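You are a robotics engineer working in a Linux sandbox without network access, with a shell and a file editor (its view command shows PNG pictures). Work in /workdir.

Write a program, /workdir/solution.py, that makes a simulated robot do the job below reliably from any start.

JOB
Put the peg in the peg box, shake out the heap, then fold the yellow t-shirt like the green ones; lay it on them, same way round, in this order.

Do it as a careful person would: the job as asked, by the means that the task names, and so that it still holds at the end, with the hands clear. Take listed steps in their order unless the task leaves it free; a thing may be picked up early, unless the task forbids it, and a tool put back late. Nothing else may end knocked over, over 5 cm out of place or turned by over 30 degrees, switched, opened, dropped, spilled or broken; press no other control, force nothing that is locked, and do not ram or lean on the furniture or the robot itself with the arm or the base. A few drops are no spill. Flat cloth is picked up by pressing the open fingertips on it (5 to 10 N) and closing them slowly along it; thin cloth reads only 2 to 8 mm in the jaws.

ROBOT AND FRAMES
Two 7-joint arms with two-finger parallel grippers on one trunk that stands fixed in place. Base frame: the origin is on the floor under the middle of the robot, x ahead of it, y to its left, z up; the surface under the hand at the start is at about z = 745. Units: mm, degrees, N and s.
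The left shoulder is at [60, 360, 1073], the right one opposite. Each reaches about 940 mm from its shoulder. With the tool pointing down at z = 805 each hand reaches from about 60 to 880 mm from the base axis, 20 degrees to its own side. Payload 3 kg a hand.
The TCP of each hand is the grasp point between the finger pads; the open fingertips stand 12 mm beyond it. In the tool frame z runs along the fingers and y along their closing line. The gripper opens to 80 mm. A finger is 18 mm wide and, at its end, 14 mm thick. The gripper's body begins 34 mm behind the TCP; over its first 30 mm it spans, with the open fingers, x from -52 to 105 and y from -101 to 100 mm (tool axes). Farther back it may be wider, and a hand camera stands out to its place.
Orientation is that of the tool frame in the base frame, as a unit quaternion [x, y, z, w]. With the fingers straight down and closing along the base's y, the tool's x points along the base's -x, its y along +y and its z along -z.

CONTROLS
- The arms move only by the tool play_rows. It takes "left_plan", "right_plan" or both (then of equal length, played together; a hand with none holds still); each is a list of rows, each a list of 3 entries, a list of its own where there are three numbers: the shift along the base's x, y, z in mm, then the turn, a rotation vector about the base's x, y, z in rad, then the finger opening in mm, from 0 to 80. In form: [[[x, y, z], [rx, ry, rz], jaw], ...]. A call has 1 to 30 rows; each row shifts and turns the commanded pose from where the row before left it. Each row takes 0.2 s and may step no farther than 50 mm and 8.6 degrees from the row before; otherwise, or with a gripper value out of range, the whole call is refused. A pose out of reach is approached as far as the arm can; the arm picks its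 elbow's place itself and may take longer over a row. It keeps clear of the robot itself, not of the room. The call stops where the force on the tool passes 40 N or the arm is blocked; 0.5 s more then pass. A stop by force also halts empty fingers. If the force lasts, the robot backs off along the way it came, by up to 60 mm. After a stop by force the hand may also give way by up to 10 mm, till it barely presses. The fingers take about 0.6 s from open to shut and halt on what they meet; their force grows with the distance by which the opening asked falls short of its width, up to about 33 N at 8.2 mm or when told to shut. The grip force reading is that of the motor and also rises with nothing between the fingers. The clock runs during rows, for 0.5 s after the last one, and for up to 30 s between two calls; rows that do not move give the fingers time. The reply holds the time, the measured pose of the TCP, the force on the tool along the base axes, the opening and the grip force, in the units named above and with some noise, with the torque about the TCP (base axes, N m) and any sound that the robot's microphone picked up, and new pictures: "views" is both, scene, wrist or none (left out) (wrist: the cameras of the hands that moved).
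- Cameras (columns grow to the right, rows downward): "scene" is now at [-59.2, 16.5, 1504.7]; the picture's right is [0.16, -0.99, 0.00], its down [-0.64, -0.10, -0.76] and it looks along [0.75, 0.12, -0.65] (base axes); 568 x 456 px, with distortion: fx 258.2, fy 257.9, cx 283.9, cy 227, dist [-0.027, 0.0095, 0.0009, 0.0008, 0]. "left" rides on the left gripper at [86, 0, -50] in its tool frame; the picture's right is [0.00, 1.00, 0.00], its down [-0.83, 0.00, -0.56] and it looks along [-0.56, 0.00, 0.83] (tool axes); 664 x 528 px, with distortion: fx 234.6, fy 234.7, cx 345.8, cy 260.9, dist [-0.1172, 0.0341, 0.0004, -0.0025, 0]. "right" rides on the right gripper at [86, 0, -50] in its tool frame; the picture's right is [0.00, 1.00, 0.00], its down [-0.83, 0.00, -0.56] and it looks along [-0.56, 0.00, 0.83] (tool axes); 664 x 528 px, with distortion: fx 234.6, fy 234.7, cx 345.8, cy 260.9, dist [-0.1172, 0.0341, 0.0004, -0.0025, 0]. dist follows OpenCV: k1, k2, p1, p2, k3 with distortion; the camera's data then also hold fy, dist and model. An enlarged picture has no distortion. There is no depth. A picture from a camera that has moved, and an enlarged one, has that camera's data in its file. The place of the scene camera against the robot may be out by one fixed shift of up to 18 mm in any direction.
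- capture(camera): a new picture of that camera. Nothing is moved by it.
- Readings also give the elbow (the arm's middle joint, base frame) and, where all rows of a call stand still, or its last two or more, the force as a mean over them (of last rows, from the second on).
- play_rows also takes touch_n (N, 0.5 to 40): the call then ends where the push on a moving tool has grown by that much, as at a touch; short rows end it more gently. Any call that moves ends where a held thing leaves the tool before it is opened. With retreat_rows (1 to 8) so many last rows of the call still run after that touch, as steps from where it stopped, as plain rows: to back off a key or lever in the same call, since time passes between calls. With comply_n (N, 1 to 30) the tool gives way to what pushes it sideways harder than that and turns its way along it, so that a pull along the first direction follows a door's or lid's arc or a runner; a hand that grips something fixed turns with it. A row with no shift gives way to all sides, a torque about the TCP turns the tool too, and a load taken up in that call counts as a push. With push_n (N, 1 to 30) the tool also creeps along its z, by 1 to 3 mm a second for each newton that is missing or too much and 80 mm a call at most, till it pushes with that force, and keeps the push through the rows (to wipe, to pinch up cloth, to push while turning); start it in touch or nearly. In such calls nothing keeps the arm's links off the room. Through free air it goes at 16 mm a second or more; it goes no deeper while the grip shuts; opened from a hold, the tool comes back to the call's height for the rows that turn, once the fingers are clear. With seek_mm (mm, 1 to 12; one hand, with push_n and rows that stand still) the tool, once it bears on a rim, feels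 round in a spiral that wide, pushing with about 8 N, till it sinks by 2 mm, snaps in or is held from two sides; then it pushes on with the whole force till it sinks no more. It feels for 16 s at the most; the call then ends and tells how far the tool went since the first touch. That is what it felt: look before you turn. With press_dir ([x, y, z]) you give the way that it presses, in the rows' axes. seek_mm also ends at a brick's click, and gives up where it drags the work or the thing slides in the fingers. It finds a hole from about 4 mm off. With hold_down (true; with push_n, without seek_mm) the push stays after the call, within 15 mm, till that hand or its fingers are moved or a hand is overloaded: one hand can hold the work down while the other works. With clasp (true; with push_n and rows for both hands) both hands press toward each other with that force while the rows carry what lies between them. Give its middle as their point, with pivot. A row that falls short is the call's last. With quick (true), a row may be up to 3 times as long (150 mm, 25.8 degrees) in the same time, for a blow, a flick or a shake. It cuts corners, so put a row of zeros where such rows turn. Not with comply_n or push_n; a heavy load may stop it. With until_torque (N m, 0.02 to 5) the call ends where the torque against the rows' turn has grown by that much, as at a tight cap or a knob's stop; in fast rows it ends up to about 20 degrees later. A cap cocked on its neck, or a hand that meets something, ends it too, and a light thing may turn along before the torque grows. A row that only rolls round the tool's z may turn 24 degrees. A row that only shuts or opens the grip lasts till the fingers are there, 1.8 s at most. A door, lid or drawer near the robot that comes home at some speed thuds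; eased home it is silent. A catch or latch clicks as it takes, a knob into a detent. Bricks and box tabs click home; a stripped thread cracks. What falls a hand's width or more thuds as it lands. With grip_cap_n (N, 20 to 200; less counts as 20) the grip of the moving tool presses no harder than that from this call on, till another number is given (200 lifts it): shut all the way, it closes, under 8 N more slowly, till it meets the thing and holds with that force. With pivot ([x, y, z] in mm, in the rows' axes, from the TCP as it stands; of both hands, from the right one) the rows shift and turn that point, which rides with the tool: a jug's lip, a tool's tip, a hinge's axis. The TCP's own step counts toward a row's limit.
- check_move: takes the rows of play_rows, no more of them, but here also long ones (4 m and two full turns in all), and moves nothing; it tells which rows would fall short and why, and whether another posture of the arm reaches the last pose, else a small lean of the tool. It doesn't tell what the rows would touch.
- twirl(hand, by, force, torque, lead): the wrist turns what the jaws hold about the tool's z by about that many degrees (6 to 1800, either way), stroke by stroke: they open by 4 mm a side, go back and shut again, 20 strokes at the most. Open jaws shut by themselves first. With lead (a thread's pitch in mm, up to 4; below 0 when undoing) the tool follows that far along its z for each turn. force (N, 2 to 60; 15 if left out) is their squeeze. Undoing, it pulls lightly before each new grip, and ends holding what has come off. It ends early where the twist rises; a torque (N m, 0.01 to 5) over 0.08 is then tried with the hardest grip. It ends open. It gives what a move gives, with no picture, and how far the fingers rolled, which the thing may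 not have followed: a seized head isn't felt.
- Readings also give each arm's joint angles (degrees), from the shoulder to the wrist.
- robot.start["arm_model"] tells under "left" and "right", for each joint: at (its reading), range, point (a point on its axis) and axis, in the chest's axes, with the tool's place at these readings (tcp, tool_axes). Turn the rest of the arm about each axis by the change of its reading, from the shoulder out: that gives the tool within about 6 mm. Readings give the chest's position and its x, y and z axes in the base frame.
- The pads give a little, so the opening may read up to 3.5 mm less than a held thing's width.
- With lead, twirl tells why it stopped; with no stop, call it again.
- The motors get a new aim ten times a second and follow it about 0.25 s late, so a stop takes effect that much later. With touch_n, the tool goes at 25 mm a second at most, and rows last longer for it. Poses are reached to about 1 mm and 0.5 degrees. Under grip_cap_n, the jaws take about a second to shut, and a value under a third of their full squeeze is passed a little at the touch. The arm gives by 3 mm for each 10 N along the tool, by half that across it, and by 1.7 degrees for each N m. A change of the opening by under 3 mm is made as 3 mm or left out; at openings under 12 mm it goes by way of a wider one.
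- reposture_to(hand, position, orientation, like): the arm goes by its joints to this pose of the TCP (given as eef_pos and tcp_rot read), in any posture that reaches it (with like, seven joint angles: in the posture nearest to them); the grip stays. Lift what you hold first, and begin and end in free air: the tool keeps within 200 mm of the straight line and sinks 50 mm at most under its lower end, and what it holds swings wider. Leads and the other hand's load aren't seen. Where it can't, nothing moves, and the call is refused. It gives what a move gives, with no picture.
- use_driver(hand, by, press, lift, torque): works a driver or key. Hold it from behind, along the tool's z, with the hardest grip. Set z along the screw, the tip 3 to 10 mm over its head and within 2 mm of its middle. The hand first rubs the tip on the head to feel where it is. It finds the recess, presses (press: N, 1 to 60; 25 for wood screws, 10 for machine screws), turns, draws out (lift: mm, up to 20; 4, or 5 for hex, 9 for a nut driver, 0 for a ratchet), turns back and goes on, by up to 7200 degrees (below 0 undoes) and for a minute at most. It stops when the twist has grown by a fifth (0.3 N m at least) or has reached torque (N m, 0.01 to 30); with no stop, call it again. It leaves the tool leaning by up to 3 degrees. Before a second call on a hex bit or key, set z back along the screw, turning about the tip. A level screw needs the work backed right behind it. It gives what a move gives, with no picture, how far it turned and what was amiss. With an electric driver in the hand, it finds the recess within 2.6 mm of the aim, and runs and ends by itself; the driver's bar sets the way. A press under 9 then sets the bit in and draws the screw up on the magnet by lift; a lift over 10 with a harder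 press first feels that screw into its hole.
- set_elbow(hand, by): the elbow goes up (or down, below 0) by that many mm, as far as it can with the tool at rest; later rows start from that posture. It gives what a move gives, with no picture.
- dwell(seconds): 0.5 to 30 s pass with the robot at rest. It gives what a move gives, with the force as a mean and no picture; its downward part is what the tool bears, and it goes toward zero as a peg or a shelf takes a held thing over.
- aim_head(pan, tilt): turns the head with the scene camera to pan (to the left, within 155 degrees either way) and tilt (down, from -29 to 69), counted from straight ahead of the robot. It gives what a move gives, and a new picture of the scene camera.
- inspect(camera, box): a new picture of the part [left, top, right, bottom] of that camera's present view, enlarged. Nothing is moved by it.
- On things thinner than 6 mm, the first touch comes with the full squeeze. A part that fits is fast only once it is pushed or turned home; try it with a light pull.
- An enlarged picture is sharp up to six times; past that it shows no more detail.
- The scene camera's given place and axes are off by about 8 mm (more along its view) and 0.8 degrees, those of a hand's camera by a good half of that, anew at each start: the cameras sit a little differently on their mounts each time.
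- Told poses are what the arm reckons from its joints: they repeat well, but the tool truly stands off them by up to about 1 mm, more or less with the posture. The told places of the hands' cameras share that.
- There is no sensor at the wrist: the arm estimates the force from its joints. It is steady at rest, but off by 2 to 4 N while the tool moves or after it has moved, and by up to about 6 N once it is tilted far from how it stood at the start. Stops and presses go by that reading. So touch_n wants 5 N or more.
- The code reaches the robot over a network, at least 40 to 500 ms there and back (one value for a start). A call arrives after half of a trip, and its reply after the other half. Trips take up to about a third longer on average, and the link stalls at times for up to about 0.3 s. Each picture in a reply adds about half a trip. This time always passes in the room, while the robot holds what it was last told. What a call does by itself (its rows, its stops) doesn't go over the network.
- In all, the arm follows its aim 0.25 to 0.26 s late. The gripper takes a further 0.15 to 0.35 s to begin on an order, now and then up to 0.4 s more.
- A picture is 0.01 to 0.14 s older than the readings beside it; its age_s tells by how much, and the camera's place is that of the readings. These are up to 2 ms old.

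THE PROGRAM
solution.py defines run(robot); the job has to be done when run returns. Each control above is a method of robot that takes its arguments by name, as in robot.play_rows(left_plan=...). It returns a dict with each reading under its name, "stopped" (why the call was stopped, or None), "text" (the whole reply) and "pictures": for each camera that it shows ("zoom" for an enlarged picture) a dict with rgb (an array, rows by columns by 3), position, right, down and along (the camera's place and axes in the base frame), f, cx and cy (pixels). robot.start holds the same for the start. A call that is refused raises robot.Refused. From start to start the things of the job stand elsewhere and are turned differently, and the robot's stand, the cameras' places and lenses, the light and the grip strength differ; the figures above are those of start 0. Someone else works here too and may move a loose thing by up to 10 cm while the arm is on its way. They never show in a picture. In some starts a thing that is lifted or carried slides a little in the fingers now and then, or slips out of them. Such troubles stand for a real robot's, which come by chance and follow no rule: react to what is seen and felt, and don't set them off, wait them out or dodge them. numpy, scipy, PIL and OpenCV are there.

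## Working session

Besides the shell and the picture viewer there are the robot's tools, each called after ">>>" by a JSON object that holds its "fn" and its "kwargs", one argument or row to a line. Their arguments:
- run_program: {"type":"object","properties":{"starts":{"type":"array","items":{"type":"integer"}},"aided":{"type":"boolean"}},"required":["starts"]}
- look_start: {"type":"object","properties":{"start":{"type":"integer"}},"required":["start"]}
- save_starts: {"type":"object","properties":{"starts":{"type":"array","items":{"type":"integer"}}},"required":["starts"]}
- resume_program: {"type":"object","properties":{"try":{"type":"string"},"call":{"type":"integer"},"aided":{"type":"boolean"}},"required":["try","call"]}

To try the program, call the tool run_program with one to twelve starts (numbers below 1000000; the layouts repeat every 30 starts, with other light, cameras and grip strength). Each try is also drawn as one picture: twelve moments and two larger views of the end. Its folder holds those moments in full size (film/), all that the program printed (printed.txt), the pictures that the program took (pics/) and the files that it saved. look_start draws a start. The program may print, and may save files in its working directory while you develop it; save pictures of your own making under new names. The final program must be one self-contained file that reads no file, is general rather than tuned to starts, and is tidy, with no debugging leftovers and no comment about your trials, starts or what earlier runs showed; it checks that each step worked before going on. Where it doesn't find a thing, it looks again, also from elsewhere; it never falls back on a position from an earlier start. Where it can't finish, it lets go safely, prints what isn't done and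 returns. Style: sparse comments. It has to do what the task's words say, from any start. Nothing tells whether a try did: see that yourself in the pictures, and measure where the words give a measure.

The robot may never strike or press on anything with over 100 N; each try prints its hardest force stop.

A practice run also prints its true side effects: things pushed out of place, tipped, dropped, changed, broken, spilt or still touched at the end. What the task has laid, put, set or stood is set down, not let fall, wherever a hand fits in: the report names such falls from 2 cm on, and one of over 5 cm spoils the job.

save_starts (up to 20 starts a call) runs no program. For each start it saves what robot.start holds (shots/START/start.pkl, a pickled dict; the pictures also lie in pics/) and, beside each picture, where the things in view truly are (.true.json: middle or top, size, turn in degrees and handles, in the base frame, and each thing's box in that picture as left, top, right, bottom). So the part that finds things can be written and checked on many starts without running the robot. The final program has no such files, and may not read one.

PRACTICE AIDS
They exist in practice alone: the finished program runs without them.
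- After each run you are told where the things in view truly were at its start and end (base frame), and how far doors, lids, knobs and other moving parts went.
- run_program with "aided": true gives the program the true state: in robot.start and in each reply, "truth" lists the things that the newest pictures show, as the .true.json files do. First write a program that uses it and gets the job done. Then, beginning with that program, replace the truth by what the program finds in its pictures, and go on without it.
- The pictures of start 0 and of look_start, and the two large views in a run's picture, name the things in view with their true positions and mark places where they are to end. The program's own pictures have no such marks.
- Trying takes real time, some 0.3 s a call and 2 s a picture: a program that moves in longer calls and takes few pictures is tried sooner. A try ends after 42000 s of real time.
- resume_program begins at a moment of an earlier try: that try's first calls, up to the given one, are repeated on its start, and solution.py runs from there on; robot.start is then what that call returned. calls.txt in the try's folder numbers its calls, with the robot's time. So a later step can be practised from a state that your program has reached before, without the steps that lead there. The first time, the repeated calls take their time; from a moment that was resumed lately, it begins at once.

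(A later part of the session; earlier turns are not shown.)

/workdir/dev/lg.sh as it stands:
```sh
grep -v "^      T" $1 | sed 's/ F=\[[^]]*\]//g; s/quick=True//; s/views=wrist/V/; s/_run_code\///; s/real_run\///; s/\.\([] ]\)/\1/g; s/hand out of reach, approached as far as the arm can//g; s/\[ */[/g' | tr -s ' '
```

```bash
cd /workdir; sh dev/lg.sh runs/008_start5/log.txt | cut -c1-330
```

```text
T0 1798726380.5635784
TUNE {'shoulder': 175, 'hem': 20, 'pitch': 18, 'push': 10, 'flip': True, 'stack_open': 50}
#1 +14 t=2.4 [view_pile/look] V rows=4 | l [533 222 1072] o=80.0 q=[12, 0, 2, 115, 4, 80, 13] | r [520 -390 1035] o=80.0 q=[10, -12, -13, 138, -3, 54, -46]
AREA {'near': np.float64(308.0), 'left': np.float64(48.0), 'mid': np.float64(-306.258)} [786 -497] PILE [442 209] 4.085616588592529 219.30349731445312 183.11000061035156
#2 +27 t=6.1 [dry_start/lay_flat/pinch] rows=9 | l [443 -89 769] o=39.9 q=[35, 37, 13, 116, -17, 28, -8] | r [564 -417 770] o=39.9 q=[2, 27, -7, 133, 11, 18, -124]
#3 +34 t=7.8 [dry_start/lay_flat/pinch] push_n=7 rows=4 | l [444 -89 758] o=3.0 q=[35, 38, 12, 115, -17, 27, -8] | r [564 -417 757] o=3.0 q=[2, 29, -6, 133, 11, 17, -124] TEXT ['stops so far: 1, the hardest at 41 N', 'stopped in row 4 (right hand): the force on the tool passed its limit at 41 N (the readings are from after the s
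#4 +47 t=11.8 [dry_start/lay_flat] rows=17 | l [754 -20 1113] o=3.0 q=[18, 40, 16, 58, -11, 68, -56] | r [756 -372 1110] o=3.0 q=[7, 27, -11, 75, 5, 77, -94] TEXT ['stops so far: 1, the hardest at 41 N']
NOTE hang
#5 +50 t=None [dry_start/lay_flat/note] inspect camera=scene box=[150, 60, 510, 400]
#6 +52 t=None [dry_start/lay_flat/note] capture camera=left
#7 +63 t=15.2 [dry_start/lay_flat] rows=12 | l [383 -23 765] o=3.0 q=[32, 29, 14, 134, -22, 18, -24] | r [384 -372 765] o=3.0 q=[0, 14, 0, 166, 13, 0, -101] TEXT ['stops so far: 1, the hardest at 41 N']
#8 +71 t=17.3 [dry_start/lay_flat/let_go] rows=4 | l [355 -23 843] o=39.9 q=[27, 14, 22, 140, -13, 26, -28] | r [355 -372 842] o=39.9 q=[12, -9, -16, 171, -7, 23, -86] TEXT ['stops so far: 1, the hardest at 41 N']
#9 +83 t=19.7 [dry_start/view_cloth/look] V rows=8 | l [520 390 1035] o=80.0 q=[-3, -12, 0, 137, 0, 54, -49] | r [578 -196 1143] o=80.0 q=[15, 7, 0, 96, 4, 92, 15] TEXT ['stops so far: 1, the hardest at 41 N']
#10 +96 t=23.1 [fold/fold_side/pinch] rows=9 | l [396 19 769] o=39.9 q=[26, 26, 14, 138, -23, 17, 63] | r [670 -46 770] o=39.9 q=[26, 48, 0, 91, 0, 39, 27] TEXT ['stops so far: 1, the hardest at 41 N']
#11 +104 t=24.7 [fold/fold_side/pinch] push_n=7 rows=4 | l [396 19 758] o=3.0 q=[28, 28, 13, 137, -24, 16, 64] | r [670 -46 757] o=3.0 q=[26, 50, 0, 91, 0, 38, 27] TEXT ['stops so far: 2, the hardest at 41 N', 'stopped in row 4 (right hand): the force on the tool passed its limit at 40 N (the readings are from after the stop); t
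#12 +115 t=27.8 [fold/fold_side] rows=12 | l [396 -50 824] o=3.0 q=[17, 24, 29, 138, -4, 9, 47] | r [670 -10 771] o=3.0 q=[29, 50, 0, 87, 0, 41, 30] TEXT ['stops so far: 2, the hardest at 41 N']
NOTE side
#13 +122 t=29.6 [fold/fold_side/let_go] rows=4 | r [670 -38 849] o=30.0 q=[27, 40, 0, 93, 0, 46, 28] TEXT ['stops so far: 2, the hardest at 41 N']
#14 +130 t=32.4 [fold/fold_side] rows=11 | l [397 -83 776] o=3.0 q=[46, 37, 8, 110, -21, 52, 70] | r [560 -278 945] o=30.0 q=[13, 3, -4, 134, 0, 41, 9] TEXT ['stops so far: 2, the hardest at 41 N']
NOTE sleeve
#15 +136 t=34.2 [fold/fold_side/let_go] rows=4 | l [396 -109 842] o=30.0 q=[47, 32, 10, 106, -18, 60, 69] TEXT ['left : row 4 (row 4: the arm would meet the other arm; short by 12.0 mm and 0.0 degrees)', 'stops so far: 2, the hardest at 41 N']
#16 +140 t=35.1 [fold/view_cloth/look] V rows=9 | l [396 -109 842] o=30.0 q=[47, 32, 10, 106, -18, 60, 69] | r [560 -278 945] o=30.0 q=[13, 3, -4, 134, 0, 41, 9] TEXT ['left : row 1 (row 1: the arm would meet the other arm; short by 13.0 mm and 0.0 degrees)', 'stops so far: 2, the hardest at 41 N']
NOTE folded 1 True 110.9 [348.1, -214.6] 209.8 34.3 [[0.0, 114.0, 144.0, 105.0, 47.0], [92.0, 88.0, 133.0, 186.0, 54.0]]
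#17 +150 t=38.9 [fold/fold_side/pinch] rows=7 | l [406 -109 841] o=39.9 q=[47, 33, 9, 105, -19, 60, 69] | r [598 -262 917] o=39.9 q=[49, 16, -39, 127, 15, 41, -8] TEXT ['left : row 2 (row 2: the arm would meet the other arm; short by 69.0 mm and 9.0 degrees)', 'stops so far: 2, the hardest at 41 N']
#18 +155 t=41.1 [fold/fold_side/put_down/let_go] rows=4 | l [407 -108 919] o=39.9 q=[47, 25, 10, 104, -16, 68, 67] | r [599 -262 994] o=39.9 q=[51, 7, -42, 124, 5, 51, -1] TEXT ['stops so far: 2, the hardest at 41 N']
#19 +164 t=44.3 [fold/view_cloth/look] V rows=9 | l [520 389 1035] o=80.0 q=[15, -13, -19, 138, -5, 54, -44] | r [600 -110 1142] o=80.0 q=[54, 21, -39, 82, 17, 97, 14] TEXT ['stops so far: 2, the hardest at 41 N']
#20 +170 t=46.8 [fold/view_cloth/tidy] reposture_to hand=right position=[599.6, -109.7, 1141.8] orientation=[0.001, 0.989, 0.001, -0.147] like=[-24.884799360571908, -10, 0, 130, 0, 60, -25.00066540705784] TEXT ['stops so far: 2, the hardest at 41 N']
NOTE folded -1 False 0 [297.8, -70.1] 180.0 0.9 [[95.0, 95.0, 95.0, 95.0, 95.0], [159.0, 207.0, 156.0, 156.0, 158.0]]
#21 +180 t=51.1 [fold/fold_side/pinch] rows=12 | l [665 -221 772] o=39.9 q=[54, 73, -14, 52, -15, 36, 63] | r [396 -287 770] o=39.9 q=[14, 14, 0, 163, 7, 2, 6] TEXT ['stops so far: 2, the hardest at 41 N']
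#22 +185 t=52.9 [fold/fold_side/pinch] push_n=7 rows=4 | l [668 -221 760] o=3.0 q=[53, 76, -14, 48, -15, 37, 63] | r [396 -287 758] o=3.0 q=[13, 17, 0, 162, 7, 0, 6] TEXT ['stops so far: 3, the hardest at 81 N', 'stopped in row 4 (right hand): the force on the tool passed its limit at 81 N (the readings are from after the stop);
#23 +193 t=55.7 [fold/fold_side] rows=11 | l [670 -145 772] o=3.0 q=[37, 68, 3, 55, -4, 52, 41] | r [397 -108 824] o=3.0 q=[12, 10, 27, 153, 43, 9, -4] TEXT ['stops so far: 3, the hardest at 81 N']
NOTE side
#24 +198 t=57.5 [fold/fold_side/let_go] rows=4 | l [670 -116 849] o=30.0 q=[35, 54, 3, 68, -4, 53, 39] TEXT ['stops so far: 3, the hardest at 81 N']
#25 +205 t=60.5 [fold/fold_side] rows=11 | l [560 123 946] o=30.0 q=[22, 10, 3, 125, 0, 44, 25] | r [397 -76 776] o=3.0 q=[55, 23, -11, 137, -17, 34, 59] TEXT ['stops so far: 3, the hardest at 81 N']
NOTE sleeve
#26 +209 t=62.4 [fold/fold_side/let_go] rows=4 | r [396 -48 854] o=30.0 q=[56, 14, -10, 134, -15, 46, 58] TEXT ['stops so far: 3, the hardest at 81 N']
#27 +216 t=64.3 [fold/view_cloth/look] V rows=7 | l [552 176 963] o=80.0 q=[18, 4, 1, 130, 0, 45, 11] | r [412 -52 880] o=79.8 q=[54, 11, -10, 133, -12, 50, 54] TEXT ['right : row 2 (row 2: the arm would meet the other arm; short by 38.0 mm and 3.0 degrees)', 'stops so far: 3, the hardest at 81 N']
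NOTE folded -1 True 0 [298.2, -86.2] 180.0 0.7 [[95.0, 95.0, 95.0, 95.0, 95.0], [94.0, 94.0, 94.0, 94.0, 94.0]]
#28 +224 t=68.4 [fold/fold_length/pinch] rows=11 | l [714 -12 771] o=39.9 q=[16, 59, 16, 75, -6, 42, -61] | r [713 -161 770] o=39.9 q=[6, 47, 10, 95, 3, 34, -79] TEXT ['stops so far: 3, the hardest at 81 N']
#29 +230 t=70.2 [fold/fold_length/pinch] push_n=9 rows=4 | l [715 -12 765] o=3.0 q=[17, 59, 15, 74, -7, 42, -60] | r [714 -159 759] o=3.0 q=[6, 49, 10, 94, 3, 34, -79] TEXT ['stops so far: 3, the hardest at 81 N']
#30 +233 t=71.2 [fold/fold_length] rows=16 | l [724 -10 764] o=3.0 q=[17, 61, 15, 72, -7, 42, -60] | r [721 -159 758] o=3.0 q=[6, 50, 10, 92, 3, 35, -79] TEXT ['stops so far: 4, the hardest at 81 N', 'stopped in row 2 (right hand): the force on the tool passed its limit at 67 N (the readings are from after the stop); the command
NOTE length
#31 +235 t=None [fold/fold_length/note] capture camera=left
#32 +241 t=74.0 [fold/fold_length/let_go] rows=4 | l [696 -12 843] o=39.9 q=[15, 47, 17, 84, -6, 43, -59] | r [693 -159 836] o=40.3 q=[5, 37, 11, 102, 4, 37, -78] TEXT ['stops so far: 4, the hardest at 81 N']
#33 +249 t=76.5 [fold/view_cloth/look] V rows=9 | l [520 390 1036] o=80.0 q=[-8, -12, 4, 138, 1, 54, -49] | r [577 -86 1142] o=80.0 q=[22, 14, 3, 86, 6, 93, 25] TEXT ['stops so far: 4, the hardest at 81 N']
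#34 +257 t=79.1 [view_pile/look] V rows=6 | l [510 209 1072] o=80.0 q=[-2, -2, 18, 118, 5, 80, 14] | r [521 -389 1034] o=80.0 q=[7, -12, -10, 137, -2, 54, -46] TEXT ['stops so far: 4, the hardest at 81 N']
NOTE packet [566.7, -86.1] 0.0 188.0 366.0 1.0
#35 +270 t=84.3 [stack/pinch] rows=12 | l [403 -15 782] o=50.0 q=[51, 28, -13, 131, -91, -2, 42] | r [402 -158 782] o=50.0 q=[71, 23, -27, 143, 135, 6, -177] TEXT ['stops so far: 4, the hardest at 81 N']
#36 +276 t=86.4 [stack/pinch] push_n=10 rows=4 | l [406 -17 765] o=3.0 q=[51, 32, -13, 128, -96, -2, 47] | r [406 -155 764] o=3.0 q=[71, 28, -28, 141, 137, 9, -178] TEXT ['stops so far: 4, the hardest at 81 N']
NOTE grip
#37 +278 t=None [stack/note] capture camera=left
#38 +279 t=None [stack/note] capture camera=right
#39 +290 t=90.5 [stack] rows=13 | l [536 -15 1176] o=3.0 q=[-25, 8, 65, 100, 0, 69, -51] | r [536 -158 1176] o=3.0 q=[47, -11, -25, 116, 4, 70, -68] TEXT ['stops so far: 4, the hardest at 81 N']
NOTE lifted
#40 +292 t=None [stack/note] inspect camera=scene box=[150, 60, 510, 400]
#41 +294 t=None [stack/note] capture camera=left
#42 +307 t=97.1 [stack] rows=23 | l [581 290 815] o=3.0 q=[-20, 37, 26, 108, -1, 65, -80] | r [590 148 814] o=3.0 q=[41, 65, -8, 52, 33, 80, -67] TEXT ['stops so far: 4, the hardest at 81 N']
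NOTE laid
#43 +310 t=None [stack/note] capture camera=left
#44 +314 t=99.1 [stack/let_go] rows=4 | l [608 292 894] o=50.0 q=[-21, 33, 27, 101, 0, 76, -80] | r [618 149 891] o=50.2 q=[41, 59, -11, 52, 35, 81, -67] TEXT ['stops so far: 4, the hardest at 81 N']
#45 +323 t=102.6 [look] V rows=10 | l [510 209 1072] o=80.0 q=[-9, -3, 25, 119, 6, 80, 14] | r [521 -390 1037] o=50.2 q=[36, -16, -39, 137, -11, 55, -39] TEXT ['stops so far: 4, the hardest at 81 N']
#46 +331 t=105.7 [_run_code] views=both rows=6 | l [521 538 1135] o=80.0 q=[-20, -11, 0, 121, 0, 69, -65] | r [472 8 854] o=50.2 q=[58, 20, -16, 130, 41, 25, -83] TEXT ['stops so far: 4, the hardest at 81 N']
```

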